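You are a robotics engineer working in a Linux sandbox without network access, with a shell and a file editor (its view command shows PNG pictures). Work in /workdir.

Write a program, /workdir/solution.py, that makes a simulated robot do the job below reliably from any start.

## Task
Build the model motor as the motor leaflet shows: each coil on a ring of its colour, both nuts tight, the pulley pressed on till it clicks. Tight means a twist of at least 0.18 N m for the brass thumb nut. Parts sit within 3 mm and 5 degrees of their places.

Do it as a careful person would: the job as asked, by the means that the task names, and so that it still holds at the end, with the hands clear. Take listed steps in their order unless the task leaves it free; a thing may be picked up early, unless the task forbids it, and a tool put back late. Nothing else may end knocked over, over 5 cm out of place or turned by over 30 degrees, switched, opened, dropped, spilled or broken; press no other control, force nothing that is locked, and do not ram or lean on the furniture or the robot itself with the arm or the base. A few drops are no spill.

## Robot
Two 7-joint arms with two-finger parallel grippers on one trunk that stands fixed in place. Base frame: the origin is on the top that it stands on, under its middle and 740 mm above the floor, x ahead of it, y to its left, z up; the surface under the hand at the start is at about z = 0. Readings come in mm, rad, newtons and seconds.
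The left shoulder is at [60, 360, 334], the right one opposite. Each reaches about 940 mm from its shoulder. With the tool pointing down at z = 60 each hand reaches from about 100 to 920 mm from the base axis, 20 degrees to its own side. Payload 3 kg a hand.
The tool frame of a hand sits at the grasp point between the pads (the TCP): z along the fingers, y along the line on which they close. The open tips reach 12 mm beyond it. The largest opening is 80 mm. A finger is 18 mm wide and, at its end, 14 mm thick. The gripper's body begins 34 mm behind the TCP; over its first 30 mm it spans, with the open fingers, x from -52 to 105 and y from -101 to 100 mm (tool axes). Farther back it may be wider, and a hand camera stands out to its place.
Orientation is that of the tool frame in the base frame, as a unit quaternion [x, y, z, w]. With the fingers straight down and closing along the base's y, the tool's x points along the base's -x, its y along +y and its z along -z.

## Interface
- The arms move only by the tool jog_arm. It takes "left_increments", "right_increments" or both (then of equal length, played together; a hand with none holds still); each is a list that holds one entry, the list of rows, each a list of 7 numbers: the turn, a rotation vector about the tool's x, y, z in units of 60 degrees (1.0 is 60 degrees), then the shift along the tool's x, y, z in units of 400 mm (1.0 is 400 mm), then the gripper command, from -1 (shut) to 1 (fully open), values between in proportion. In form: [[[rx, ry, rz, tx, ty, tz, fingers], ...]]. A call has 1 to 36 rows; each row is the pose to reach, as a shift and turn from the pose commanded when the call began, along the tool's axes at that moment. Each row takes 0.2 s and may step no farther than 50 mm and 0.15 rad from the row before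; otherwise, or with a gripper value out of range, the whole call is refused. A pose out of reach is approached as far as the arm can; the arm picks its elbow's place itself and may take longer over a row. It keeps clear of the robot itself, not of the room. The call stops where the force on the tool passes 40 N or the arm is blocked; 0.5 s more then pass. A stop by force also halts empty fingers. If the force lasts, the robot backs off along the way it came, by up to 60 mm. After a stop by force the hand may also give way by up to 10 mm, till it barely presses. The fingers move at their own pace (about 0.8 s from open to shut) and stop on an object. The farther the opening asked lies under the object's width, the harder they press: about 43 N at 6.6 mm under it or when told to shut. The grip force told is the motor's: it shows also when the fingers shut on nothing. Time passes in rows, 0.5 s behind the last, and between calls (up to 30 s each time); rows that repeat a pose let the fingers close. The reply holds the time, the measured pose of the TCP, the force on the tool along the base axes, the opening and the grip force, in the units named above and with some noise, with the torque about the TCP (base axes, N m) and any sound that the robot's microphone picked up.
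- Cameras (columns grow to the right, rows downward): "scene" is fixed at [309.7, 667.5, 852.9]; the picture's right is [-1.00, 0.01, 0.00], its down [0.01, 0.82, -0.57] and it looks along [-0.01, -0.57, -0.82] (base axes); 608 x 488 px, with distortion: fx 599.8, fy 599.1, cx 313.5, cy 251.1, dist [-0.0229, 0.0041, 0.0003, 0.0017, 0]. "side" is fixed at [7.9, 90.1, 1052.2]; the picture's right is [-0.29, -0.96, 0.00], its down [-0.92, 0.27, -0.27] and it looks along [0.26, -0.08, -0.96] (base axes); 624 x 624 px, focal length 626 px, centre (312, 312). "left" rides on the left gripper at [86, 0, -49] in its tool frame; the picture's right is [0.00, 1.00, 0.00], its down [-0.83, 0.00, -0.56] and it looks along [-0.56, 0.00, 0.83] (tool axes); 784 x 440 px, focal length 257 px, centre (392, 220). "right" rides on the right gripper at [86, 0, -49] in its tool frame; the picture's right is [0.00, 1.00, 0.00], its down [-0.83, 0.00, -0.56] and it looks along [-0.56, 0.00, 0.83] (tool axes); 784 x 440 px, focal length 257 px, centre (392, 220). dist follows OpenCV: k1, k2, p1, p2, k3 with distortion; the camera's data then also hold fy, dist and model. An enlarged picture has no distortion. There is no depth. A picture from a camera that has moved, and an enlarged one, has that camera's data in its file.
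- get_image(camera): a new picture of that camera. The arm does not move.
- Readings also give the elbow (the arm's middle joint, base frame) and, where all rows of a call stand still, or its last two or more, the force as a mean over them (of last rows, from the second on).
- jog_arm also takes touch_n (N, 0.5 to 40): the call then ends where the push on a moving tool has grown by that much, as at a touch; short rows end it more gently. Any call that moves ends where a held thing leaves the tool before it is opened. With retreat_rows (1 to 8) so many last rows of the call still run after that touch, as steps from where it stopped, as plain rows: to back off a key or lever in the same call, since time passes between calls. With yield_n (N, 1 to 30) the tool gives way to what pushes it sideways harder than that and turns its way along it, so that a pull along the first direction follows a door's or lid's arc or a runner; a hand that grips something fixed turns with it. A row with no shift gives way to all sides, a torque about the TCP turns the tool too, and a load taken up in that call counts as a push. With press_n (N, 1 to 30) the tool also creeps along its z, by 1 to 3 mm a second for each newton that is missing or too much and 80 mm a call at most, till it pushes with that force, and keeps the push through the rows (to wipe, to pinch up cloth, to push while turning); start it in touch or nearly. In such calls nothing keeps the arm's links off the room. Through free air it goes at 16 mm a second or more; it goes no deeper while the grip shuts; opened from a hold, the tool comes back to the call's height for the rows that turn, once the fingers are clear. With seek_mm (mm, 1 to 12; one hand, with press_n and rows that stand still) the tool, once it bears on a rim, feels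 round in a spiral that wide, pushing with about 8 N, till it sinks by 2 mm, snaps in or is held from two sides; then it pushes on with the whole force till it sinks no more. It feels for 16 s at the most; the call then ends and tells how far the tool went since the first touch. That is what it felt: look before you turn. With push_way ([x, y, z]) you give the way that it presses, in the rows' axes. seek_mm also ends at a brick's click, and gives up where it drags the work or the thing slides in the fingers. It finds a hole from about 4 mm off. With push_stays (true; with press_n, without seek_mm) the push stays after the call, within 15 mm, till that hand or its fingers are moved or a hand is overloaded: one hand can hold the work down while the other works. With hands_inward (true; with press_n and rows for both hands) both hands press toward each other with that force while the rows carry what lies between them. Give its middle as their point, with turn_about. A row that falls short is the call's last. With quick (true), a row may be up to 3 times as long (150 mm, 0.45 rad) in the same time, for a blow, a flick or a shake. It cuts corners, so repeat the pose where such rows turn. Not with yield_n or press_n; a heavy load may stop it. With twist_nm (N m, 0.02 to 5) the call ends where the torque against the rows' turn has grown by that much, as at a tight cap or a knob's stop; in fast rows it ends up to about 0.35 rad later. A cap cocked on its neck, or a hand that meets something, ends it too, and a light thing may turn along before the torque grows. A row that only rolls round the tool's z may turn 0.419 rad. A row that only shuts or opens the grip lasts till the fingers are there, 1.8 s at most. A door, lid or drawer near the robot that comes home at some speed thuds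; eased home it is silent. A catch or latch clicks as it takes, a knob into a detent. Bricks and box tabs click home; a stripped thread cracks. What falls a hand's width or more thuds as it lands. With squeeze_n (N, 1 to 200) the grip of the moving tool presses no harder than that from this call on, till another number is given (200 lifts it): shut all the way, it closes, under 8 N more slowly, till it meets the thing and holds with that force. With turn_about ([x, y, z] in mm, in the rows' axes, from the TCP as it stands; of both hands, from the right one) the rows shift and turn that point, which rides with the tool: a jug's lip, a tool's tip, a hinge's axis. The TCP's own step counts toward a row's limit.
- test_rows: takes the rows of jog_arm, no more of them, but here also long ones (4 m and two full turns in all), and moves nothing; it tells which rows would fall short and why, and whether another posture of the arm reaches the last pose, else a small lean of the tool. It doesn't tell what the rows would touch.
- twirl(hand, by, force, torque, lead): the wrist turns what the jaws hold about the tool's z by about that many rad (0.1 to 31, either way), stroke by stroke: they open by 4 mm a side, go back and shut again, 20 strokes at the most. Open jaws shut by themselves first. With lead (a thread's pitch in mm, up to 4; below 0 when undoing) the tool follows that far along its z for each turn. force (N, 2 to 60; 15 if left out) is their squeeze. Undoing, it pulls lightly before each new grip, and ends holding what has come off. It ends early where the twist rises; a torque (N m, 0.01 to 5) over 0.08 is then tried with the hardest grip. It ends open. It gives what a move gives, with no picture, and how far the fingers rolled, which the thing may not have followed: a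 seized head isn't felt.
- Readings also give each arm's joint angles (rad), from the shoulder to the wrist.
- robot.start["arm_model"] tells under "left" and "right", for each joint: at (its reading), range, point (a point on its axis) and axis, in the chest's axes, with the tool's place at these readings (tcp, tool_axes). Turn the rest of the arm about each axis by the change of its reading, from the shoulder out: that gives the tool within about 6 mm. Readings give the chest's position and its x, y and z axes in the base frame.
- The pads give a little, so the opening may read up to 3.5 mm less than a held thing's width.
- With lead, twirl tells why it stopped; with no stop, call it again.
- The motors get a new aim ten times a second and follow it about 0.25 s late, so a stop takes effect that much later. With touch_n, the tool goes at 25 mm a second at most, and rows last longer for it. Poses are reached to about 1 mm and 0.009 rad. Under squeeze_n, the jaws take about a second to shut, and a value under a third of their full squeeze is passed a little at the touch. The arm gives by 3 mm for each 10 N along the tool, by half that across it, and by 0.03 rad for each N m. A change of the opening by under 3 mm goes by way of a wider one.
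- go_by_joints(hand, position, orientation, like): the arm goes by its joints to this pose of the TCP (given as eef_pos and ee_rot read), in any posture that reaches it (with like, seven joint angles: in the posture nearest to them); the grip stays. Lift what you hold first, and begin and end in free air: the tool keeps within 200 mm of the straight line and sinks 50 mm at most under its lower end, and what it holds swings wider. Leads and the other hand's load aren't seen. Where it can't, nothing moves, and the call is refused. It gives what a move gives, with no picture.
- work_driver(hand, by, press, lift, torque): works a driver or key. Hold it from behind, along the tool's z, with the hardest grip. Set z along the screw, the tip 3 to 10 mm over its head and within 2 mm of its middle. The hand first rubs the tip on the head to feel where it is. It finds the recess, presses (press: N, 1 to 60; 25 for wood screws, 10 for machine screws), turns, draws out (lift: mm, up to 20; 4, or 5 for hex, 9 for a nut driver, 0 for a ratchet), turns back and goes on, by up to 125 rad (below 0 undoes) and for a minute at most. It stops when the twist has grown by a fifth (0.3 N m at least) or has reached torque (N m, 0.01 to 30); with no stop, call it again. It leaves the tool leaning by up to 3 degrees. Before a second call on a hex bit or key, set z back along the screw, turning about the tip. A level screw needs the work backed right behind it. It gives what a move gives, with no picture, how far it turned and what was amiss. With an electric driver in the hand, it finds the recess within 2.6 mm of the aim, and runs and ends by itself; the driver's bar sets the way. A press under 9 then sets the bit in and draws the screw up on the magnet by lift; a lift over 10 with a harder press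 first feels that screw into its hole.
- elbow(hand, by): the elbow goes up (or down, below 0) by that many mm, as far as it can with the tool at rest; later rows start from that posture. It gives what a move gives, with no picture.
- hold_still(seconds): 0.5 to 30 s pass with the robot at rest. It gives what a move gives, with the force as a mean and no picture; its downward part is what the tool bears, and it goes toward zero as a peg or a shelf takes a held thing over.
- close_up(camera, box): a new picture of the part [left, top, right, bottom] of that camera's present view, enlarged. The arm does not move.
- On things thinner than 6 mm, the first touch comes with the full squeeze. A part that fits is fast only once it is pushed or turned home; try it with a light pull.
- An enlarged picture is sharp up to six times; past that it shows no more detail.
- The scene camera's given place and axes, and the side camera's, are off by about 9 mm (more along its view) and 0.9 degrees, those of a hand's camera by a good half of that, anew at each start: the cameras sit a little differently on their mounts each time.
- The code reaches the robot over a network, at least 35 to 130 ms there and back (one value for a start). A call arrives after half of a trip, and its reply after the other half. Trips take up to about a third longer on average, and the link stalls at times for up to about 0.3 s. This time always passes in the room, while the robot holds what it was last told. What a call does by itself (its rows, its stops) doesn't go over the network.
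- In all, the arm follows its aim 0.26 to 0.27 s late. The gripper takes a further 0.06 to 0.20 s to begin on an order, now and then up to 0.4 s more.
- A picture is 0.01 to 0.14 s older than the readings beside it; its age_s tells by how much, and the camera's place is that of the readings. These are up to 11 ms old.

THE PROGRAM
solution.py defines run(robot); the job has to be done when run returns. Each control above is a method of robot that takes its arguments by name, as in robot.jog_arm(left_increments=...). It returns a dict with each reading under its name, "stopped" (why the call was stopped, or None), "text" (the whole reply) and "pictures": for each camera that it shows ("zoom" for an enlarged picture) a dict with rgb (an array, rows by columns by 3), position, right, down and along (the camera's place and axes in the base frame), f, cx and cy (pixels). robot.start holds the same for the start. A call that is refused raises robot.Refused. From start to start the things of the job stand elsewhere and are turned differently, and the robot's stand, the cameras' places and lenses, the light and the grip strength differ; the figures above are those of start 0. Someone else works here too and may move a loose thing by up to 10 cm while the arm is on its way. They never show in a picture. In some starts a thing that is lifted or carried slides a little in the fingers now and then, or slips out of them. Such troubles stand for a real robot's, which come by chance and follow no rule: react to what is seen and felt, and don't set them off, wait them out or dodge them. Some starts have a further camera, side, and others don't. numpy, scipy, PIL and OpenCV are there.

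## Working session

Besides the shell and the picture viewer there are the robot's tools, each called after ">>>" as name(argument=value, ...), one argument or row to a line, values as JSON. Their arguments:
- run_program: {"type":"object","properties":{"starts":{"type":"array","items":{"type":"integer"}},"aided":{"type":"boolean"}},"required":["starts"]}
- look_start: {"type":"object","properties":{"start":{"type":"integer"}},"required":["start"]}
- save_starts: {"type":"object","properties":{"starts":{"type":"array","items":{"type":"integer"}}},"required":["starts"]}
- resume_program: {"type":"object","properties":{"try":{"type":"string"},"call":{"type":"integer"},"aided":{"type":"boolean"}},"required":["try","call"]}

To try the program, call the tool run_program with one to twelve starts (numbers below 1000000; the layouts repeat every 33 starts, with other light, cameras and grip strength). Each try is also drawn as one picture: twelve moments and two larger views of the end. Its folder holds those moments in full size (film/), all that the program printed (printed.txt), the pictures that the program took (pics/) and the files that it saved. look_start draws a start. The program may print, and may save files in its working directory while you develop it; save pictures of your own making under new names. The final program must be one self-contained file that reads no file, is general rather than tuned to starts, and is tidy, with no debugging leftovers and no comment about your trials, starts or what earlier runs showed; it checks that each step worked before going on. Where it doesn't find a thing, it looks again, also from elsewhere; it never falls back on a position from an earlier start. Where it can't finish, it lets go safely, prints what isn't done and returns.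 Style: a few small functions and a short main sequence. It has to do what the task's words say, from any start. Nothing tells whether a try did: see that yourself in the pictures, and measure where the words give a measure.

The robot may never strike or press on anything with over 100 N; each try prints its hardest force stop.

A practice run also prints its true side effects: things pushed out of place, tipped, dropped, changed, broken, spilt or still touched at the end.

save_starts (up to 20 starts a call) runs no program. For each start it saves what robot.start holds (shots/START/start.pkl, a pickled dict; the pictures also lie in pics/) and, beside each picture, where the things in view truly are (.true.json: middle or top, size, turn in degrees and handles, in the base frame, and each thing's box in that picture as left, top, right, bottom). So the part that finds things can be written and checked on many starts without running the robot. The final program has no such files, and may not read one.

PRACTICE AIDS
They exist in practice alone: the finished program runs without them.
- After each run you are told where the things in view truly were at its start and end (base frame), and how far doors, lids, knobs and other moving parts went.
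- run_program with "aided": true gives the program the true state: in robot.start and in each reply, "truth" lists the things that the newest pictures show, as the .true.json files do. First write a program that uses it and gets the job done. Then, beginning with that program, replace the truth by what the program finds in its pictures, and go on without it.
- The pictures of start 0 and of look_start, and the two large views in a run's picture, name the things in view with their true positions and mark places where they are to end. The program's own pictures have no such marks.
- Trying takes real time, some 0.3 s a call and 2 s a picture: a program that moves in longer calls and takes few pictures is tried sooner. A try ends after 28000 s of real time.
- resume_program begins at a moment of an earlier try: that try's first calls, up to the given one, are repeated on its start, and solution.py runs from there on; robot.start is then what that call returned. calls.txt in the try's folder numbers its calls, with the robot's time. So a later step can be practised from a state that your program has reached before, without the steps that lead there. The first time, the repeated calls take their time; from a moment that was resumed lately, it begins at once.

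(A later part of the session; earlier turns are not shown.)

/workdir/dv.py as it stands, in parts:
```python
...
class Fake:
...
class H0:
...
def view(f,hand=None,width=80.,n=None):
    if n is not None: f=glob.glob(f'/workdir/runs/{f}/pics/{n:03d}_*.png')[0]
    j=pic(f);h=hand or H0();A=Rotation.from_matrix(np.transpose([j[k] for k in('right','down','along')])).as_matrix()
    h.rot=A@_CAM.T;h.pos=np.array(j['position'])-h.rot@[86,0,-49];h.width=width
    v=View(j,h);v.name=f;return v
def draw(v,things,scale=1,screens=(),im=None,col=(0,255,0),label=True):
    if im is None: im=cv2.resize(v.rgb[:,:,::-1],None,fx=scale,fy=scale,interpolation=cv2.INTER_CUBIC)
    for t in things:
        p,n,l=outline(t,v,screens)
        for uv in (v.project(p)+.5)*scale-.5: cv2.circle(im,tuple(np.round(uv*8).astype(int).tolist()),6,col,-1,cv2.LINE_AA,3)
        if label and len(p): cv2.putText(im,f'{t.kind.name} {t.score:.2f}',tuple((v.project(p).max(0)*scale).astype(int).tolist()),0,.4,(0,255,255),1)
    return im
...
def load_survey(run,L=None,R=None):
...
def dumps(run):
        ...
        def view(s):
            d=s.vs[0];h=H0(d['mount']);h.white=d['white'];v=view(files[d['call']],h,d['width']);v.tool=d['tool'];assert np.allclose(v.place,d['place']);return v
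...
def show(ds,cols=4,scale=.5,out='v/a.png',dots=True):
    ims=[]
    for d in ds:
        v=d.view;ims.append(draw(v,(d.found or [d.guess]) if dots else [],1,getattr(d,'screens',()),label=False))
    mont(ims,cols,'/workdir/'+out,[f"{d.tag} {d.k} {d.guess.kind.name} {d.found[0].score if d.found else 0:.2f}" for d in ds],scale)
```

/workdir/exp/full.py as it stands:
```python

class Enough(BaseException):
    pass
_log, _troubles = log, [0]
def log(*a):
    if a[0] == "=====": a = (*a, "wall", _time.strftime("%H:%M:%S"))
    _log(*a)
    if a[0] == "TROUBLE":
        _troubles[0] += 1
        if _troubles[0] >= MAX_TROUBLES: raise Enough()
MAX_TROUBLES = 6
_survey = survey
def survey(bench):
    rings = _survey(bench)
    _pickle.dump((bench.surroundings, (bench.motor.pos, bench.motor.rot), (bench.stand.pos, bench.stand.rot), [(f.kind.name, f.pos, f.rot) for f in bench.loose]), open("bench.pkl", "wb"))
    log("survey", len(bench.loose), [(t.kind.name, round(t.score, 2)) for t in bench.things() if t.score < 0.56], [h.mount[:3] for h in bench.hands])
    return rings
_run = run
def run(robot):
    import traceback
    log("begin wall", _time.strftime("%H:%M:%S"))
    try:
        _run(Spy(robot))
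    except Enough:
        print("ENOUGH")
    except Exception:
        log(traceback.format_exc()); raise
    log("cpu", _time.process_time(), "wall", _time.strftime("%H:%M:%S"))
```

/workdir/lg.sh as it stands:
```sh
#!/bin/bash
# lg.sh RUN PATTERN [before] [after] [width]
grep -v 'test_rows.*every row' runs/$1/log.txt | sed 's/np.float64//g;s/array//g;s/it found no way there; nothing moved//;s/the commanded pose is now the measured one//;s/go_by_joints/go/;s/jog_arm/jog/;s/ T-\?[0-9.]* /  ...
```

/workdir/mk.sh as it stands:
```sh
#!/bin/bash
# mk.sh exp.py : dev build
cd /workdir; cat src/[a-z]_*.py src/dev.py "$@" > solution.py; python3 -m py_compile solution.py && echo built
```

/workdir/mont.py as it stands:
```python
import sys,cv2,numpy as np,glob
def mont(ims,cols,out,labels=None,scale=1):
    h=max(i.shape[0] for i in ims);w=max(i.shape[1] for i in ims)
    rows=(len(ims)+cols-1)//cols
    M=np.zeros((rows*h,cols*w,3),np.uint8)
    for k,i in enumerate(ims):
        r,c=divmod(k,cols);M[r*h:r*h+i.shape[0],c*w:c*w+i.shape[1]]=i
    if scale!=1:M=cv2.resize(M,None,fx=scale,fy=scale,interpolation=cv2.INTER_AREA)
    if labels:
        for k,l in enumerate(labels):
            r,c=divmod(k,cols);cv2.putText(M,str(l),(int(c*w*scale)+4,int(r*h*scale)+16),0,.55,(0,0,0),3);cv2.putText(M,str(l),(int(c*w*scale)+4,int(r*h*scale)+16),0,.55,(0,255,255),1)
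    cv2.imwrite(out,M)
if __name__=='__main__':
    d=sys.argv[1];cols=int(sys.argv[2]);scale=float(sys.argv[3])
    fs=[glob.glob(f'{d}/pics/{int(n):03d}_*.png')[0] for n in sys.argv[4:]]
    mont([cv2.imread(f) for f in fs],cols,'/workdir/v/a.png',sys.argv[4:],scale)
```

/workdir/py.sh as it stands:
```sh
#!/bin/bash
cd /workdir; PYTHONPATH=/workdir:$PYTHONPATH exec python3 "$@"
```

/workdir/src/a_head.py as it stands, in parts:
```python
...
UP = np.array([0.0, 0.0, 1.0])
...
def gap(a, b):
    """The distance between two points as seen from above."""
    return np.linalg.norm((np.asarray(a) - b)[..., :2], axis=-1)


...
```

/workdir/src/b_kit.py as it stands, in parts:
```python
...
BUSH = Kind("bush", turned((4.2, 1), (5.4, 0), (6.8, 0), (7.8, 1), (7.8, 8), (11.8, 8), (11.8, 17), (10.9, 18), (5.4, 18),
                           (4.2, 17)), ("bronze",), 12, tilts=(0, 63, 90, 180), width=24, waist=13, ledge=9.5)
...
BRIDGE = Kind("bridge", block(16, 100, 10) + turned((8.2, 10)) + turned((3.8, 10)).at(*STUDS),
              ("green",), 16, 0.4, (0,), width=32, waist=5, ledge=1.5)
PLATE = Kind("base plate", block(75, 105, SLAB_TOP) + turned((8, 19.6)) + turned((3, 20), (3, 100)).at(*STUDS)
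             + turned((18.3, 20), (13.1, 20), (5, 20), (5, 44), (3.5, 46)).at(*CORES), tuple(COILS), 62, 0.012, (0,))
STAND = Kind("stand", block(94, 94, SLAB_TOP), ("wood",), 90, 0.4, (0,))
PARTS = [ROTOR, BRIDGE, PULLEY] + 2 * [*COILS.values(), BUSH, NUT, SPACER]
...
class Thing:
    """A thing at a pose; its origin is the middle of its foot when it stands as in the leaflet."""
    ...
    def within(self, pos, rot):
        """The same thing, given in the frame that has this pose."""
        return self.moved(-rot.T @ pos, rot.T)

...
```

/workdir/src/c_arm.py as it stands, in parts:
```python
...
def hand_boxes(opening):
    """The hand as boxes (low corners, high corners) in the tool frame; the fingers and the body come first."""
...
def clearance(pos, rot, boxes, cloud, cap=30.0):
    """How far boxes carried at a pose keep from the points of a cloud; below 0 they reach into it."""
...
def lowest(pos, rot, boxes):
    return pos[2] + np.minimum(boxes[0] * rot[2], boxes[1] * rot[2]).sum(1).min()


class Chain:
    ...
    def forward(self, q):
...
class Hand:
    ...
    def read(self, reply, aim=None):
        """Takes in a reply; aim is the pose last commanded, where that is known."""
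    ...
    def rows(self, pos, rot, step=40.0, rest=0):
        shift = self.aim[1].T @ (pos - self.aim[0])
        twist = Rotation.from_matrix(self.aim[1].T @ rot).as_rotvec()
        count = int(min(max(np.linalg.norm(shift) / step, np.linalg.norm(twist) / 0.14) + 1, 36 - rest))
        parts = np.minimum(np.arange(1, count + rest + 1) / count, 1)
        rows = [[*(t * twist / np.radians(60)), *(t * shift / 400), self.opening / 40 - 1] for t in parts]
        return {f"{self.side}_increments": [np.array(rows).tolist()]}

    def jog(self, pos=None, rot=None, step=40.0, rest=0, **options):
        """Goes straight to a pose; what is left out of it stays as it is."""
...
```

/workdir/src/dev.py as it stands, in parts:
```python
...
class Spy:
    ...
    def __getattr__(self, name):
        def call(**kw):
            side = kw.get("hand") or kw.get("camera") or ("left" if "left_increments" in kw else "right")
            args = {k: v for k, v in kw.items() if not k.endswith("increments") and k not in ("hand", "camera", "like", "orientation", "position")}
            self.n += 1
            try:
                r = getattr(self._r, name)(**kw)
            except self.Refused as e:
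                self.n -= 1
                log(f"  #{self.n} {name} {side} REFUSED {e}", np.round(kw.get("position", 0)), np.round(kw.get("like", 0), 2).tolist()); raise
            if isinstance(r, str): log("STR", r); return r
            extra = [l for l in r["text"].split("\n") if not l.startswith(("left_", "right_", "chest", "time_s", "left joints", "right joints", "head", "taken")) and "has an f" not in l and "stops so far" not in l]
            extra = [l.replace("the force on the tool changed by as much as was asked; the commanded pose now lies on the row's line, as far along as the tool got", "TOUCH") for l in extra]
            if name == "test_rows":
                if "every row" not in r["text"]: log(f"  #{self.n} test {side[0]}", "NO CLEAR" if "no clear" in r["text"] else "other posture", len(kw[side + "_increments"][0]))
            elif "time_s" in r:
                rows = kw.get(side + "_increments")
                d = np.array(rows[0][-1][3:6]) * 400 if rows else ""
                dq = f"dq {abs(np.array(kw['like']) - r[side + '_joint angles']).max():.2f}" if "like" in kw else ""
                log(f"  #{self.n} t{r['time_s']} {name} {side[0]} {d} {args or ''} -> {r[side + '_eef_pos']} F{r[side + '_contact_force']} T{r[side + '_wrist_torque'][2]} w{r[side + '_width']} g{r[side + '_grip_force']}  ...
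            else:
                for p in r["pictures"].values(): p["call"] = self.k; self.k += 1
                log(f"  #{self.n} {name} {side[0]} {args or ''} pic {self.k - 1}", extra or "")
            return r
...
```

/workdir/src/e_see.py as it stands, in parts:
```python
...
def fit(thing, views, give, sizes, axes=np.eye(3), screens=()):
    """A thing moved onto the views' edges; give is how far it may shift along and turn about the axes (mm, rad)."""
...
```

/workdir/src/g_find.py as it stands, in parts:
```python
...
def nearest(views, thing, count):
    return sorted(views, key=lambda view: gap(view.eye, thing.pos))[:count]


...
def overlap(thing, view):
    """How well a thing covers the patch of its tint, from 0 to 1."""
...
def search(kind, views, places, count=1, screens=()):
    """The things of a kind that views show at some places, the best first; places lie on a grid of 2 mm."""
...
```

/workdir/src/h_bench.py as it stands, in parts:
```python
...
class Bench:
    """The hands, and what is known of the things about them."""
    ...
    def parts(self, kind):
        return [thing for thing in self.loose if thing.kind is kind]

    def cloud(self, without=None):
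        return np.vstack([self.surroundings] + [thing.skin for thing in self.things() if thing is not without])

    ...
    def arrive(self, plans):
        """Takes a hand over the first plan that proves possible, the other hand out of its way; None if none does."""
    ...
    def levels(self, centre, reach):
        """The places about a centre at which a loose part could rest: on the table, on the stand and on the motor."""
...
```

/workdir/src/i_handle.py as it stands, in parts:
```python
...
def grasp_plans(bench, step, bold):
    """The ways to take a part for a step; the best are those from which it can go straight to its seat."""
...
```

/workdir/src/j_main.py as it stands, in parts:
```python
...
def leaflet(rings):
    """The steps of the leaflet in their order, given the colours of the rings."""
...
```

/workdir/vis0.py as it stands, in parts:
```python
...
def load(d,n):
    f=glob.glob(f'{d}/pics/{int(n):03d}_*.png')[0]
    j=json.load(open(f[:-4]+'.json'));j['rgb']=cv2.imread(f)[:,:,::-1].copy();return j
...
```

```bash
cd /workdir && cat > exp/skip.py <<'E'

# development: take the survey from an earlier run of the same start
import os as _os, glob as _glob, json as _json
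def _earlier(bench):
    here = np.array(bench.hands[0].robot.start["left_eef_pos"])
    me = bench.hands[0].robot.start["pictures"]["left"]
    for f in sorted(_glob.glob("/workdir/runs/*/bench.pkl"))[::-1]:
        d = _os.path.dirname(f)
        j = _glob.glob(d + "/pics/000_left.json")
        if j and _os.path.exists(d + "/dumps.pkl") and np.allclose(_json.load(open(j[0]))["position"], me["position"], atol=0.06):
            return d
_full_survey = survey
def survey(bench):
    d = _earlier(bench)
    if not d: return _full_survey(bench)
    log("survey from", d)
    K = {k.name: k for k in PARTS}
    bench.surroundings, m, s, loose = _pickle.load(open(d + "/bench.pkl", "rb"))
    bench.motor, bench.stand, bench.loose = Thing(PLATE, *m), Thing(STAND, *s), [Thing(K[n], p, r) for n, p, r in loose]
    for tag, vs, ts in _pickle.load(open(d + "/dumps.pkl", "rb")):
        h = bench.hands[vs[0]["side"] == "right"]; h.mount, h.white = vs[0]["mount"], vs[0]["white"]
    for hand in bench.hands:
        hand.jog(np.array([min(hand.pos[0], 520), hand.pos[1], 400.0]))
    return ["yellow", "blue", "red"] * 2
E
cat > exp/e11.py <<'E'

def _run(robot):
    bench = Bench(robot); survey(bench)
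    thing = min(bench.parts(BUSH), key=lambda t: t.pos[0]); bench.loose = [thing]
    step = leaflet(["yellow", "blue", "red"] * 2)[0]
    for k in range(8):
        plans = grasp_plans(bench, step, False) + grasp_plans(bench, step, True)
        log(len(plans), Counter((p.hand.side, round(np.degrees(np.arcsin(p.rot[2, 0])))) for p in plans))
        plan = bench.arrive(plans)
        if not plan: break
        hand = plan.hand
        log("PLAN", plan.rot[:, 2].round(2).tolist(), plan.q.round(2).tolist(), hand.q.round(2).tolist(), hand.chain.forward(hand.q[None])[2][0][[3, 5, 6]].tolist())
        for dz in (40, 25, 10, 0):
            log("TEST", dz, hand.robot.test_rows(**hand.rows(plan.pos + dz * UP, plan.rot, 10))["text"][:300], "||", hand.robot.test_rows(**hand.rows(plan.pos + dz * UP, plan.rot))["text"][:300])
            r = hand.jog(plan.pos + dz * UP, plan.rot, step=10, touch_n=8)
            log("   q", hand.q.round(2).tolist(), r[hand.side + "_elbow"])
        hand.jog(plan.over)
        bench.failed += [plan] * 3
E
ls runs/025_start163/ runs/025_start163/pics | head -20; python3 - <<'E'
import sys;sys.path.insert(0,'/workdir')
from dv import *
print([ (s.kind.name,s.seat) for s in leaflet(["yellow", "blue", "red"] * 2)[1:7]])
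E
./mk.sh exp/full.py exp/skip.py exp/e11.py
```

```text
runs/025_start163/:
bench.pkl
calls.txt
dumps.pkl
film
film.png
log.txt
pics
printed.txt
solution.py

runs/025_start163/pics:
000_left.json
000_left.png
000_right.json
000_right.png
000_scene.json
000_scene.png
000_side.json
000_side.png
[('red coil', array([-22.  ,  38.11,  20.  ])), ('red coil', array([ 22.  , -38.11,  20.  ])), ('yellow coil', array([44.,  0., 20.])), ('yellow coil', array([-44.,   0.,  20.])), ('blue coil', array([22.  , 38.11, 20.  ])), ('blue coil', array([-22.  , -38.11,  20.  ]))]
built
```

>>> run_program(
  starts=[163],
)

```text
start 163: the program crashed; ended at 50 s after 37 calls; force stops 1, the hardest at 40 N; side effects: none; picture: runs/026_start163/film.png
truly, at the start (base frame, mm): red coil middle [450.0, 216.0, 12.0], turned -36.0 degrees; yellow coil middle [120.0, 52.0, 12.0], turned -10.0 degrees; blue coil middle [191.0, -61.0, 12.0], turned 135.0 degrees; red coil middle [262.0, 255.0, 12.0], turned -179.0 degrees; yellow coil middle [318.0, 266.0, 12.0], turned 113.0 degrees; blue coil middle [325.0, 196.0, 12.0], turned 1.0 degrees; spacer tube middle [255.0, -276.0, 50.0], turned -92.0 degrees; spacer tube middle [377.0, -144.0, 50.0], turned -92.0 degrees; bronze bush middle [250.0, -327.0, 9.0], turned 46.0 degrees; magnet rotor middle [429.0, -279.0, 52.0], turned -14.0 degrees; bearing bridge middle [441.0, 71.0, 5.0], turned -80.0 degrees; bronze bush middle [186.0, -325.0, 9.0], turned 76.0 degrees; brass thumb nut middle [258.0, 301.0, 8.0], turned -166.0 degrees; brass thumb nut middle [244.0, 366.0, 8.0], turned -144.0 degrees; belt pulley middle [419.0, 341.0, 8.0], turned -34.0 degrees; motor leaflet middle [590.0, 23.0, 133.0],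 turned -90.0 degrees
truly, at the end (base frame, mm): red coil middle [450.0, 216.0, 12.0], turned -36.0 degrees; yellow coil middle [120.0, 52.0, 12.0], turned -10.0 degrees; blue coil middle [191.0, -61.0, 12.0], turned 135.0 degrees; red coil middle [262.0, 255.0, 12.0], turned -179.0 degrees; yellow coil middle [318.0, 266.0, 12.0], turned 113.0 degrees; blue coil middle [325.0, 196.0, 12.0], turned 1.0 degrees; spacer tube middle [255.0, -276.0, 50.0], turned -92.0 degrees; spacer tube middle [377.0, -144.0, 50.0], turned -92.0 degrees; bronze bush middle [250.0, -327.0, 9.0], turned 46.0 degrees; magnet rotor middle [459.0, -258.0, 45.0], turned -11.0 degrees; bearing bridge middle [441.0, 71.0, 5.0], turned -80.0 degrees; bronze bush middle [186.0, -325.0, 9.0], turned 76.0 degrees; brass thumb nut middle [258.0, 301.0, 8.0], turned -166.0 degrees; brass thumb nut middle [244.0, 366.0, 8.0], turned -144.0 degrees; belt pulley middle [419.0, 341.0, 8.0], turned -34.0 degrees; rotor stand middle [322.0, -216.0, 17.0], turned -92.0 degrees
Traceback (most recent call last):
  File "solution.py", line 1560, in run
    _run(Spy(robot))
    ~~~~^^^^^^^^^^^^
  File "solution.py", line 1598, in _run
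    plan = bench.arrive(plans)
  File "solution.py", line 986, in arrive
    if travel(plan, self.cloud()) and hand.can_jog(plan.pos, plan.rot):
       ~~~~~~^^^^^^^^^^^^^^^^^^^^
  File "solution.py", line 513, in travel
    return room > min(8, ends - 3) and all(hand.go(*stop) for stop in stops)
                                       ~~~^^^^^^^^^^^^^^^^^^^^^^^^^^^^^^^^^^
  File "solution.py", line 513, in <genexpr>
    return room > min(8, ends - 3) and all(hand.go(*stop) for stop in stops)
                                           ~~~~~~~^^^^^^^
  File "solution.py", line 374, in go
    raise Trouble("the arm met something on its way")
<run_path>.Trouble: the arm met something on its way
```

```bash
cd /workdir; r=$(ls -d runs/*_start163 | tail -1); echo $r; grep -v "go_by_joints" $r/log.txt | sed 's/np.float64//g' | cut -c1-330 | head -70
```

```text
runs/026_start163
begin wall 21:00:55
survey from /workdir/runs/025_start163
  #1 t1.4 jog_arm l [   0.     0.  -154.6]  -> [509.0, 235.0, 400.6] F[-0.3, 1.0, -0.5] T-0.02 w80.1 g0.0  
  #2 t2.9 jog_arm r [  61.9    0.  -121. ]  -> [519.4, -188.8, 399.5] F[-0.8, -0.5, 0.5] T-0.01 w80.6 g0.1  
81 Counter({('left', -30): 23, ('right', 48): 22, ('left', -15): 20, ('left', 48): 15, ('left', 30): 1})
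  #5 test l other posture 22
  #6 t25.5 jog_arm l [0. 0. 0.]  -> [509.1, 234.8, 400.2] F[0.4, 0.4, 0.4] T0.01 w30.2 g0.0  
  #9 test l NO CLEAR 5
  #10 test l NO CLEAR 5
  #11 test l NO CLEAR 7
  #13 t31.1 jog_arm l [0. 0. 0.]  -> [267.6, -185.7, 156.3] F[0.2, -0.5, 1.0] T-0.02 w70.1 g0.1  
  #14 test l other posture 18
  #15 t32.4 jog_arm l [0. 0. 0.]  -> [267.6, -185.7, 156.3] F[0.1, -0.2, 0.6] T0.03 w34.4 g0.1  
  #18 t36.2 jog_arm l [0. 0. 0.]  -> [369.6, -185.6, 156.4] F[0.4, 0.0, -0.2] T-0.02 w30.0 g0.1  
  #20 t37.4 jog_arm l [0. 0. 0.]  -> [369.6, -185.6, 156.3] F[-0.3, -0.6, 0.7] T0.01 w44.1 g0.1  
  #26 test r NO CLEAR 14
  #27 test r NO CLEAR 13
  #29 t46.4 jog_arm r [0. 0. 0.]  -> [150.2, -750.0, 379.5] F[-0.5, 0.3, -0.3] T-0.01 w29.9 g0.1  
Traceback (most recent call last):
  File "solution.py", line 1560, in run
    _run(Spy(robot))
    ~~~~^^^^^^^^^^^^
  File "solution.py", line 1598, in _run
    plan = bench.arrive(plans)
  File "solution.py", line 986, in arrive
    if travel(plan, self.cloud()) and hand.can_jog(plan.pos, plan.rot):
       ~~~~~~^^^^^^^^^^^^^^^^^^^^
  File "solution.py", line 513, in travel
    return room > min(8, ends - 3) and all(hand.go(*stop) for stop in stops)
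                                       ~~~^^^^^^^^^^^^^^^^^^^^^^^^^^^^^^^^^^
  File "solution.py", line 513, in <genexpr>
    return room > min(8, ends - 3) and all(hand.go(*stop) for stop in stops)
                                           ~~~~~~~^^^^^^^
  File "solution.py", line 374, in go
    raise Trouble("the arm met something on its way")
<run_path>.Trouble: the arm met something on its way
```

```bash
cd /workdir && python3 - <<'E'
s=open('exp/e11.py').read()
s=s.replace("bench.loose = [thing]","bench.surroundings = bench.cloud(thing); bench.loose = [thing]")
open('exp/e11.py','w').write(s)
E
sed -i 's/if "every row" not in r\["text"\]: log(f"  #{self.n} test {side\[0\]}", "NO CLEAR" if "no clear" in r\["text"\] else "other posture", len(kw\[side + "_increments"\]\[0\]))/if "every row" not in r["text"]: log(f"  #{self.n} test {side[0]}", "NO CLEAR" if "no clear" in r["text"] else "other posture", len(kw[side + "_increments"][0]), *__import__("re").findall(r"\\((row[^;]*);", r["text"])[:1])/' src/dev.py; grep -n "NO CLEAR" src/dev.py | cut -c1-260; ./mk.sh exp/full.py exp/skip.py exp/e11.py
```

```text
25:                if "every row" not in r["text"]: log(f"  #{self.n} test {side[0]}", "NO CLEAR" if "no clear" in r["text"] else "other posture", len(kw[side + "_increments"][0]), *__import__("re").findall(r"\((row[^;]*);", r["text"])[:1])
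built
```

>>> run_program(
  starts=[163],
)

```text
start 163: the program ran to its end; ended at 30 s after 6 calls; force stops 0; side effects: none; picture: runs/027_start163/film.png
truly, at the start (base frame, mm): red coil middle [450.0, 216.0, 12.0], turned -36.0 degrees; yellow coil middle [120.0, 52.0, 12.0], turned -10.0 degrees; blue coil middle [191.0, -61.0, 12.0], turned 135.0 degrees; red coil middle [262.0, 255.0, 12.0], turned -179.0 degrees; yellow coil middle [318.0, 266.0, 12.0], turned 113.0 degrees; blue coil middle [325.0, 196.0, 12.0], turned 1.0 degrees; spacer tube middle [255.0, -276.0, 50.0], turned -92.0 degrees; spacer tube middle [377.0, -144.0, 50.0], turned -92.0 degrees; bronze bush middle [250.0, -327.0, 9.0], turned 46.0 degrees; magnet rotor middle [429.0, -279.0, 52.0], turned -14.0 degrees; bearing bridge middle [441.0, 71.0, 5.0], turned -80.0 degrees; bronze bush middle [186.0, -325.0, 9.0], turned 76.0 degrees; brass thumb nut middle [258.0, 301.0, 8.0], turned -166.0 degrees; brass thumb nut middle [244.0, 366.0, 8.0], turned -144.0 degrees; belt pulley middle [419.0, 341.0, 8.0], turned -34.0 degrees; motor leaflet middle [590.0, 23.0, 133.0], turned -90.0 degrees
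truly, at the end (base frame, mm): red coil middle [450.0, 216.0, 12.0], turned -36.0 degrees; yellow coil middle [120.0, 52.0, 12.0], turned -10.0 degrees; blue coil middle [191.0, -61.0, 12.0], turned 135.0 degrees; red coil middle [262.0, 255.0, 12.0], turned -179.0 degrees; yellow coil middle [318.0, 266.0, 12.0], turned 113.0 degrees; blue coil middle [325.0, 196.0, 12.0], turned 1.0 degrees; spacer tube middle [255.0, -276.0, 50.0], turned -92.0 degrees; spacer tube middle [377.0, -144.0, 50.0], turned -92.0 degrees; bronze bush middle [250.0, -327.0, 9.0], turned 46.0 degrees; magnet rotor middle [429.0, -279.0, 52.0], turned -14.0 degrees; bearing bridge middle [441.0, 71.0, 5.0], turned -80.0 degrees; bronze bush middle [186.0, -325.0, 9.0], turned 76.0 degrees; brass thumb nut middle [258.0, 301.0, 8.0], turned -166.0 degrees; brass thumb nut middle [244.0, 366.0, 8.0], turned -144.0 degrees; belt pulley middle [419.0, 341.0, 8.0], turned -34.0 degrees; blue knurled nut middle [175.0, -754.0, 91.0], turned -90.0 degrees
```

```bash
cd /workdir; r=$(ls -d runs/*_start163 | tail -1); echo $r; grep -v "go_by_joints.*dq [0-9.]* $\|\[0. 0. 0.\]" $r/log.txt | sed 's/np.float64//g;s/\([0-9]\.[0-9][0-9]\)[0-9]*/\1/g' | cut -c1-420 | head -60
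```

```text
runs/027_start163
begin wall 21:49:20
survey from /workdir/runs/025_start163
  #1 t1.4 jog_arm l [   0.     0.  -154.6]  -> [509.6, 234.9, 400.6] F[-0.4, 1.1, -0.5] T-0.02 w80.1 g0.0  
  #2 t2.8 jog_arm r [  61.9    0.  -121. ]  -> [519.5, -188.6, 399.5] F[-0.3, 0.1, -0.8] T0.01 w80.6 g0.0  
5 Counter({('left', -15): 4, ('left', -30): 1})
  #5 test l NO CLEAR 22 row 22: the arm would meet the other arm
  #6 test l NO CLEAR 23 row 13: the arm would meet the robot's body
cpu 23.33 wall 21:50:06
```

```bash
cd /workdir && cat > exp/s5.py <<'E'
from dv import *
for d in dumps('025_start163'):
    if d.tag=='close' and d.guess.kind is BUSH:
        pos,rot=d.vs[0]['tool'];print(d.k,pos,rot[:,2],rot[:,0])
        lo,hi=hand_boxes(30.)
        for z in (47,25):
            p=pos.copy();p[2]=z;o=[]
            for a,b in zip(lo[6:],hi[6:]):
                P=np.array(list(product(*[np.linspace(x,y,9) for x,y in zip(a,b)])))@rot.T+p
                r=gap(P,np.array([60,-360,0]));k=r.argmin();o.append((round(r[k]),round(P[k,2]),round(np.degrees(np.arctan2(P[k,1]+360,P[k,0]-60)))))
            print('  ',z,o)
E
./py.sh exp/s5.py; cat exp/e10.py | head -60; sed -n 1,40p runs/024_start0/log.txt | cut -c1-200
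```

```text
44 [ 256.7 -328.5   63.6] [-0.09 -0.24 -0.97] [ 0.33  0.91 -0.26]
   47 [(112, 85, 30), (142, 123, 16), (167, 104, 0), (240, 74, 29), (202, 113, 15), (114, 163, 24)]
   25 [(112, 63, 30), (142, 101, 16), (167, 82, 0), (240, 52, 29), (202, 91, 15), (114, 141, 24)]
108 [ 189.  -325.3   65.6] [-0.73  0.13 -0.67] [-0.66  0.11  0.75]
   47 [(133, 84, -8), (152, 117, -11), (160, 77, 4), (93, 160, 15), (128, 152, 12), (170, 153, -7)]
   25 [(133, 62, -8), (152, 95, -11), (160, 55, 4), (93, 138, 15), (128, 130, 12), (170, 131, -7)]
129 [ 188.6 -325.8   64.7] [-0.74 -0.   -0.67] [-0.67  0.    0.74]
   47 [(141, 85, 4), (159, 118, 2), (163, 77, 6), (93, 160, 12), (128, 152, 12), (177, 154, -4)]
   25 [(141, 63, 4), (159, 96, 2), (163, 55, 6), (93, 138, 12), (128, 130, 12), (177, 132, -4)]
148 [ 189.  -325.7   65. ] [-0.72  0.19 -0.67] [-0.65  0.17  0.74]
   47 [(128, 85, -19), (146, 118, -12), (157, 77, 3), (93, 160, 18), (127, 152, 12), (164, 154, -16)]
   25 [(128, 63, -19), (146, 96, -12), (157, 55, 3), (93, 138, 18), (127, 130, 12), (164, 132, -16)]
171 [ 188.5 -326.3   65.1] [-0.74  0.   -0.67] [-0.67  0.    0.74]
   47 [(141, 85, 3), (159, 118, 1), (163, 77, 6), (93, 160, 11), (128, 152, 12), (177, 153, 3)]
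   25 [(141, 63, 3), (159, 96, 1), (163, 55, 6), (93, 138, 11), (128, 130, 12), (177, 131, 3)]
192 [ 188.8 -325.8   65.5] [-0.72  0.2  -0.67] [-0.65  0.17  0.74]
   47 [(128, 84, -20), (146, 117, -13), (157, 77, 3), (93, 160, 17), (127, 152, 12), (164, 153, -16)]
   25 [(128, 62, -20), (146, 95, -13), (157, 55, 3), (93, 138, 17), (127, 130, 12), (164, 131, -16)]

def run(robot):
    robot = Spy(robot); bench = Bench(robot); out = []
    rng = np.random.default_rng(int(abs(robot.start["left_eef_pos"][0]) * 10))
    for hand in bench.hands:
        hand.jog(np.array([min(hand.pos[0], 520), hand.pos[1], 400.0]))
    for hand in bench.hands: bench.park(hand)
    for hand in bench.hands: hand.fingers(34)
    P = []
    while len(P) < 900:
        hand = bench.hands[rng.integers(2)]
        c = [(60, 360), (60, -360), (0, 0)][rng.choice(3, p=[.4, .4, .2])]
        b, d = rng.uniform(-1.7, 1.7), rng.uniform(110, 320)
        pos = np.array([c[0] + d * np.cos(b), c[1] + d * np.sin(b), rng.choice([15, 60, 105, 105, 150, 200])])
        rot = pointing(rng.uniform(0, 360), rng.choice([0, 0, 15, -15, 30, -30, 48]))
        p = Plan(hand, pos, rot, pos, opening=34.)
        if -5 < clearance(pos, rot, hand_boxes(34.), bench.surroundings, 200) < 130: P.append(p)
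    P = reachable(P, np.array([[0, 0, -999.]]))
    for p in [P[k] for k in rng.permutation(len(P))[:330]]:
        hand = p.hand
        shift = hand.aim[1].T @ (p.pos - hand.aim[0]); twist = Rotation.from_matrix(hand.aim[1].T @ p.rot).as_rotvec()
        r = robot._r.test_rows(**{f"{hand.side}_increments": [[[*(twist / np.radians(60)).tolist(), *(shift / 400).tolist(), -0.15]]]})
        out.append((hand.side, p.pos, p.rot, p.q, p.cost, r if isinstance(r, str) else r["text"]))
    _pickle.dump(out, open("out.pkl", "wb"))
  #1 t1.2 jog_arm l [   0.     0.  -100.5]  -> [502.6, 231.6, 399.9] F[-0.6, -0.5, 0.2] T0.03 w80.2 g0.1  
  #2 t2.6 jog_arm r [  51.9    0.  -100.9]  -> [520.6, -264.8, 400.1] F[-0.7, -0.6, -0.6] T0.02 w80.0 g0.1  
  #3 t4.7 go_by_joints l   -> [409.8, 561.0, 389.7] F[-0.2, 0.0, 0.5] T-0.03 w80.2 g0.1 dq 0.01 
  #4 t7.5 go_by_joints l   -> [150.6, 750.1, 379.9] F[-0.8, 0.0, 0.3] T0.01 w80.2 g0.1 dq 0.01 
  #5 t9.5 go_by_joints r   -> [389.6, -560.5, 389.9] F[-0.3, -0.4, -0.8] T0.01 w80.0 g0.0 dq 0.02 
  #6 t11.6 go_by_joints r   -> [149.5, -749.9, 380.0] F[0.4, 0.7, -0.1] T0.0 w80.0 g0.0 dq 0.01 
  #7 t13.6 jog_arm l [0. 0. 0.]  -> [149.5, 750.0, 380.1] F[0.6, 0.3, 0.1] T-0.03 w33.8 g0.1  
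  #8 t14.9 jog_arm r [0. 0. 0.]  -> [150.0, -749.8, 379.9] F[0.1, 0.5, 0.5] T0.0 w34.5 g0.1  
```

```bash
cd /workdir && cat > exp/s6.py <<'E'
from dv import *
ds=[d for r in('025_start133','025_start163','025_start161','025_start140') for d in dumps(r) if d.tag in('hand','close') and d.guess.kind is BRIDGE]
for d in ds:
    if d.tag=='hand': print(d.k,d.guess.within(*d.vs[0]['tool']).pos,d.found[0].score)
show(ds[:9],3,.7)
E
./py.sh exp/s6.py; grep -A9 "w31\.[0-9] g[2-4]" runs/025_start161/log.txt | head -0; grep -h "w3[12]\.[0-9] g[2-4]" runs/025_start1{61,40,63}/log.txt | grep -o "F\[[^]]*\]" | tr -d 'F[],' | awk '{s+=$3;n++}END{print "mean Fz holding 31-32mm",s/n,n}'
```

```text
106 [-1.09 -0.   13.59] 0.2367456283756963
127 [-0.01  0.   14.09] 0.7532591452474651
105 [81.62 -0.   13.79] 0.7668619051932275
107 [-0.44 -0.   13.51] 0.7809450393630263
85 [-0.86  0.   13.88] 0.7678609787519578
mean Fz holding 31-32mm -1.02222 27
```

View /workdir/v/a.png

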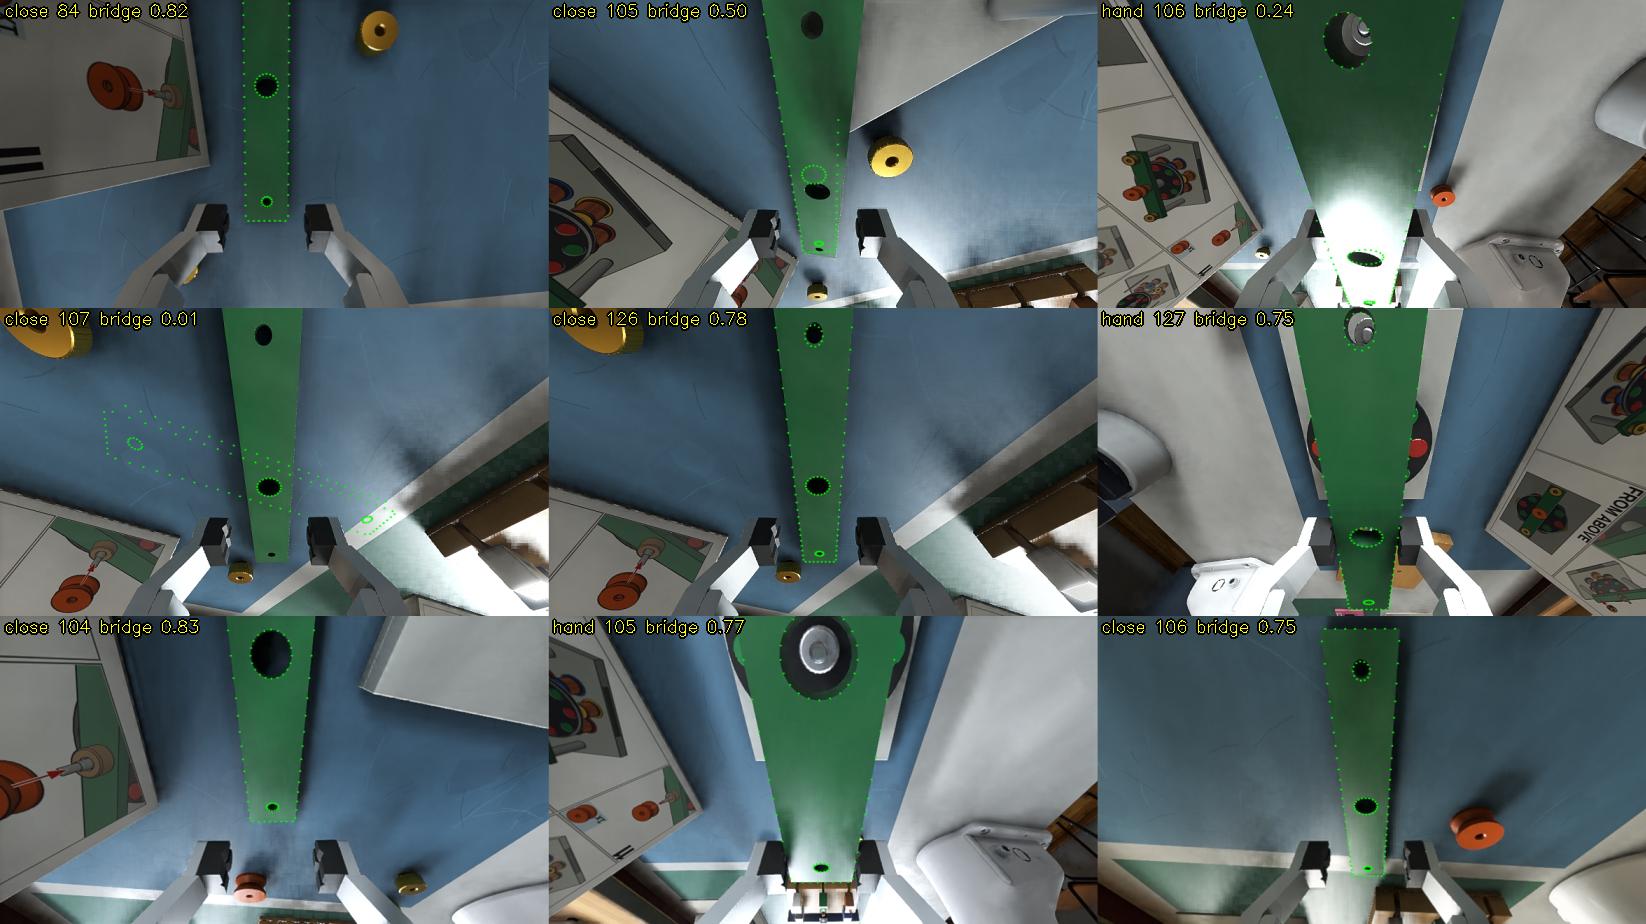

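```bash
cd /workdir && ./lg.sh 025_start161 "TROUBLE" 22 0 170 | cut -c1-170; echo; ./lg.sh 025_start133 "TROUBLE the hand met" 10 1 200
```

```text
  #384 t507.9 go l   -> [24.1, -182.8, 108.5] F[0.2, -0.5, 0.3] w18.3 g0.1 dq 0.16 
  #385 t509.8 jog l [-12.5   0.   21.7] {'touch_n': 8} -> [23.3, -183.5, 83.1] F[-0.5, 0.2, 0.5] w18.3 g0.0  
  #386 t510.9 jog l [0. 0. 0.]  -> [23.3, -183.4, 83.1] F[-0.5, -0.1, -0.8] w7.9 g36.3  
  #387 t512.5 jog l [  7.5   0.  -13. ] {'touch_n': 8} -> [23.8, -182.9, 98.0] F[1.4, 0.4, -2.7] w7.9 g36.0  
  #388 t514.9 jog l [ 37.5   0.  -65. ]  -> [24.7, -182.7, 172.7] F[0.5, -1.4, -2.4] w7.9 g36.2  
  #389 test l other posture 15
  #390 t517.8 go l   -> [53.9, -162.5, 167.4] F[0.3, -0.6, -2.7] w7.9 g35.9 dq 0.02 
  #391 t519.4 go l   -> [84.5, -142.5, 163.9] F[0.2, -0.2, -3.1] w7.9 g35.5 dq 0.02 
  #392 t521.9 go l   -> [144.1, -102.1, 154.4] F[-0.9, -0.6, -1.8] w7.9 g36.5 dq 0.03 
  #393 t524.0 go l   -> [263.6, -19.9, 135.8] F[0.2, 0.4, -3.1] w7.9 g36.3 dq 0.05 
  #395 close_up l {'box': [102, 115, 681, 440]} pic 75 
   in hand [-1.1 -0.9 -0.6] [-0.  -0.5 -0. ] 0.76 0.76 at [-42.3  -1.1  72.6]
  #396 get_image l  pic 76 
   motor [263.4 -19.6  -0.1] [-0.  -0.2  0. ] 0.01 0.79
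  #397 t526.6 go l   -> [264.5, -19.7, 117.8] F[0.1, -0.3, -2.5] w7.9 g36.1 dq 0.04 
  #398 t528.6 jog l [-13.1  -0.   22.4] {'touch_n': 6} -> [263.7, -19.7, 97.5] F[0.6, 0.2, -2.9] w7.9 g36.2  ['stopped in row 6 (left hand): TOUCH']
   depth [-0.6 -0.4 -0.4]
  #399 t529.8 jog l [0. 0. 0.]  -> [263.7, -19.8, 97.7] F[1.0, 0.8, 0.4] w12.5 g0.1  
  #400 t531.0 jog l [ 22.8   0.1 -38.8]  -> [262.8, -20.4, 142.1] F[-0.2, -0.2, -0.2] w12.5 g0.0  
  #401 get_image l  pic 77 
   sits [-0.5 -0.4 -1. ] 0.3 0.76
===== spacer 401 wall 20:25:37
TROUBLE no hand gets at it

  #599 t793.2 go l   -> [446.3, 422.4, 243.1] F[-0.5, -0.8, 0.0] w34.3 g0.1 dq 0.07 
  #600 t795.1 go l   -> [383.2, 163.2, 174.8] F[0.6, 0.1, 0.5] w34.3 g0.1 dq 0.09 
  #601 t796.9 go l   -> [340.1, 30.6, 140.7] F[-0.5, -0.6, -0.1] w34.3 g0.0 dq 0.01 
  #602 t798.5 go l   -> [297.4, -101.6, 106.5] F[-0.4, 0.9, 0.0] w34.3 g0.0 dq 0.02 
   plan left  tilt -30 cost 537 open 34.0 [ 298.2 -100.3    9. ]
  #604 t801.6 jog l [25.   0.  43.3] {'touch_n': 8} -> [296.5, -101.3, 57.3] F[-0.2, -0.2, -0.2] w34.3 g0.1  
  #605 close_up l {'box': [261, 151, 518, 295]} pic 130 
   close look bush [0.3 1.3 0. ] 180 0.64
  #606 t803.4 go l   -> [297.8, -100.9, 41.9] F[-0.5, 0.1, -0.6] w34.3 g0.0 dq 0.04 
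  #607 t805.0 jog l [12.5  0.  21.7] {'touch_n': 8} -> [298.4, -101.1, 28.4] F[0.8, 0.1, 0.2] w34.3 g0.1  ['stopped in row 3 (left hand): TOUCH']
TROUBLE the hand met something on its way
  #608 t806.2 jog l [0. 0. 0.]  -> [299.2, -101.9, 29.5] F[2.1, -1.3, 1.8] w43.7 g0.0  
```

```bash
cd /workdir && cat > exp/s7.py <<'E'
from dv import *
K={k.name:k for k in PARTS}
C,m,s,lo=pickle.load(open('runs/025_start161/bench.pkl','rb'))
print(m[0],s[0],[(n,p) for n,p,r in lo if n=='spacer'])
C,m,s,lo=pickle.load(open('runs/025_start133/bench.pkl','rb'))
print(m[0],s[0],np.degrees(np.arctan2(s[1][1,0],s[1][0,0])))
d=[d for d in dumps('025_start133') if d.k==130][0];pos,rot=d.vs[0]['tool'];print(pos,rot.T,d.screens[1].pos if len(d.screens)>1 else None)
pos=pos.copy();pos[2]=28.4
for a,b in zip(*hand_boxes(34.)): print(np.round(pos+rot@((a+b)/2)),round(lowest(pos,rot,(a[None],b[None])),1),round(clearance(pos,rot,(a[None],b[None]),np.vstack([Thing(PLATE,*m).skin,Thing(STAND,*s).skin])),1))
cv2.imwrite('v/a.png',d.view.rgb[:,:,::-1])
E
./py.sh exp/s7.py
```

```text
[263.84 -20.41  -0.07] [250.75 482.9    0.01] [('spacer', array([714.82, 138.47,  -0.  ])), ('spacer', array([335.93, 396.99,  28.  ]))]
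[314.15  30.93   0.09] [ 348.68 -257.09   -0.01] 75.53572580807189
[ 296.5 -101.3   57.3] [[-0.43 -0.75 -0.5 ]
 [-0.87  0.5   0.  ]
 [ 0.25  0.43 -0.87]] [ 347.28 -256.63   -0.03]
[276. -88.  26.] 13.0 2.6
[ 318. -112.   26.] 13.0 23.5
[270. -92.  37.] 28.6 17.3
[ 318. -119.   37.] 28.6 24.0
[264. -96.  49.] 35.6 23.4
[ 317. -127.   49.] 35.6 23.1
[ 278. -133.   92.] 47.9 27.9
[ 274. -141.  107.] 73.2 30.0
[ 292. -109.   98.] 67.4 23.3
[ 241. -199.   40.] 15.8 9.0
[ 259. -167.   80.] 47.6 30.0
[ 265. -157.  140.] 97.8 30.0
```

View /workdir/v/a.png

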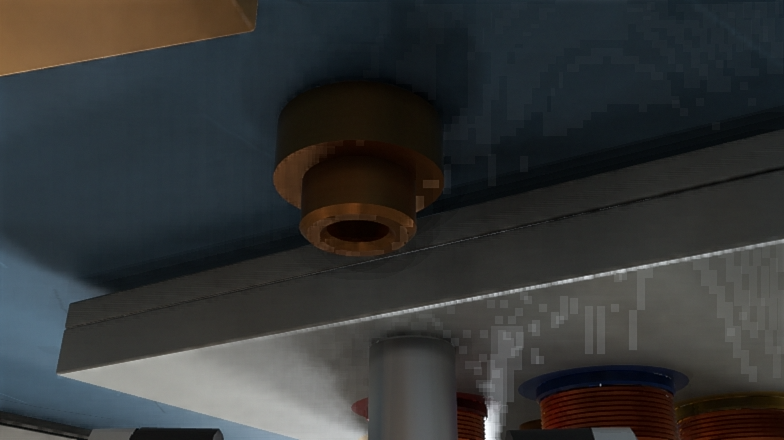

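```bash
cd /workdir && cat >> dv.py <<'E'
def surveyed(run):
    """hands, wide views, large views and the plate of a dev run"""
    H={'left':H0(),'right':H0()}
    for tag,vs,ts in pickle.load(open(f'/workdir/runs/{run}/dumps.pkl','rb')): H[vs[0]['side']].mount=vs[0]['mount']
    W,T=load_survey(run,H['left'],H['right'])
    return H,W,T,Thing(PLATE,*pickle.load(open(f'/workdir/runs/{run}/bench.pkl','rb'))[1])
def bench_of(run):
    K={k.name:k for k in PARTS};C,m,s,lo=pickle.load(open(f'/workdir/runs/{run}/bench.pkl','rb'));b=Bench(Fake(int(run.split('start')[1])%33))
    b.surroundings=np.vstack([b.surroundings,C[len(b.surroundings):]]);b.motor,b.stand,b.loose=Thing(PLATE,*m),Thing(STAND,*s),[Thing(K[n],p,r) for n,p,r in lo];return b
E
cat > exp/s8.py <<'E'
from dv import *
for run in sys.argv[1:]:
    H,W,T,P=surveyed(run);b=Bench(Fake(0));b.motor=P
    area=(np.array([330.0, P.pos[1], 0.0]), (400, 540))
    SURE=0.3
    f=search(STAND,W,np.vstack(b.levels(*area)[:2])*[1,1,0],3)
    ims=[]
    for t in f[:3]:
        vs=nearest(W,t,3);print(run,t.pos,round(t.score,2),[round(overlap(t,v),2) for v in vs],round(fit(t,vs,np.zeros(6),[2]).score,2))
        ims.append(draw(vs[0],[t]))
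    mont(ims,2,'/workdir/v/a.png',None,1)
E
./py.sh exp/s8.py 025_start161
```

```text
025_start161 [250.81 461.07   0.  ] 0.55 [np.float64(0.55), np.float64(0.52), np.float64(0.54)] 0.56
025_start161 [250.84 483.32   0.01] 0.54 [np.float64(0.52), np.float64(0.51), np.float64(0.52)] 0.57
025_start161 [274.89 460.94  -0.  ] 0.49 [np.float64(0.53), np.float64(0.53), np.float64(0.55)] 0.44
```

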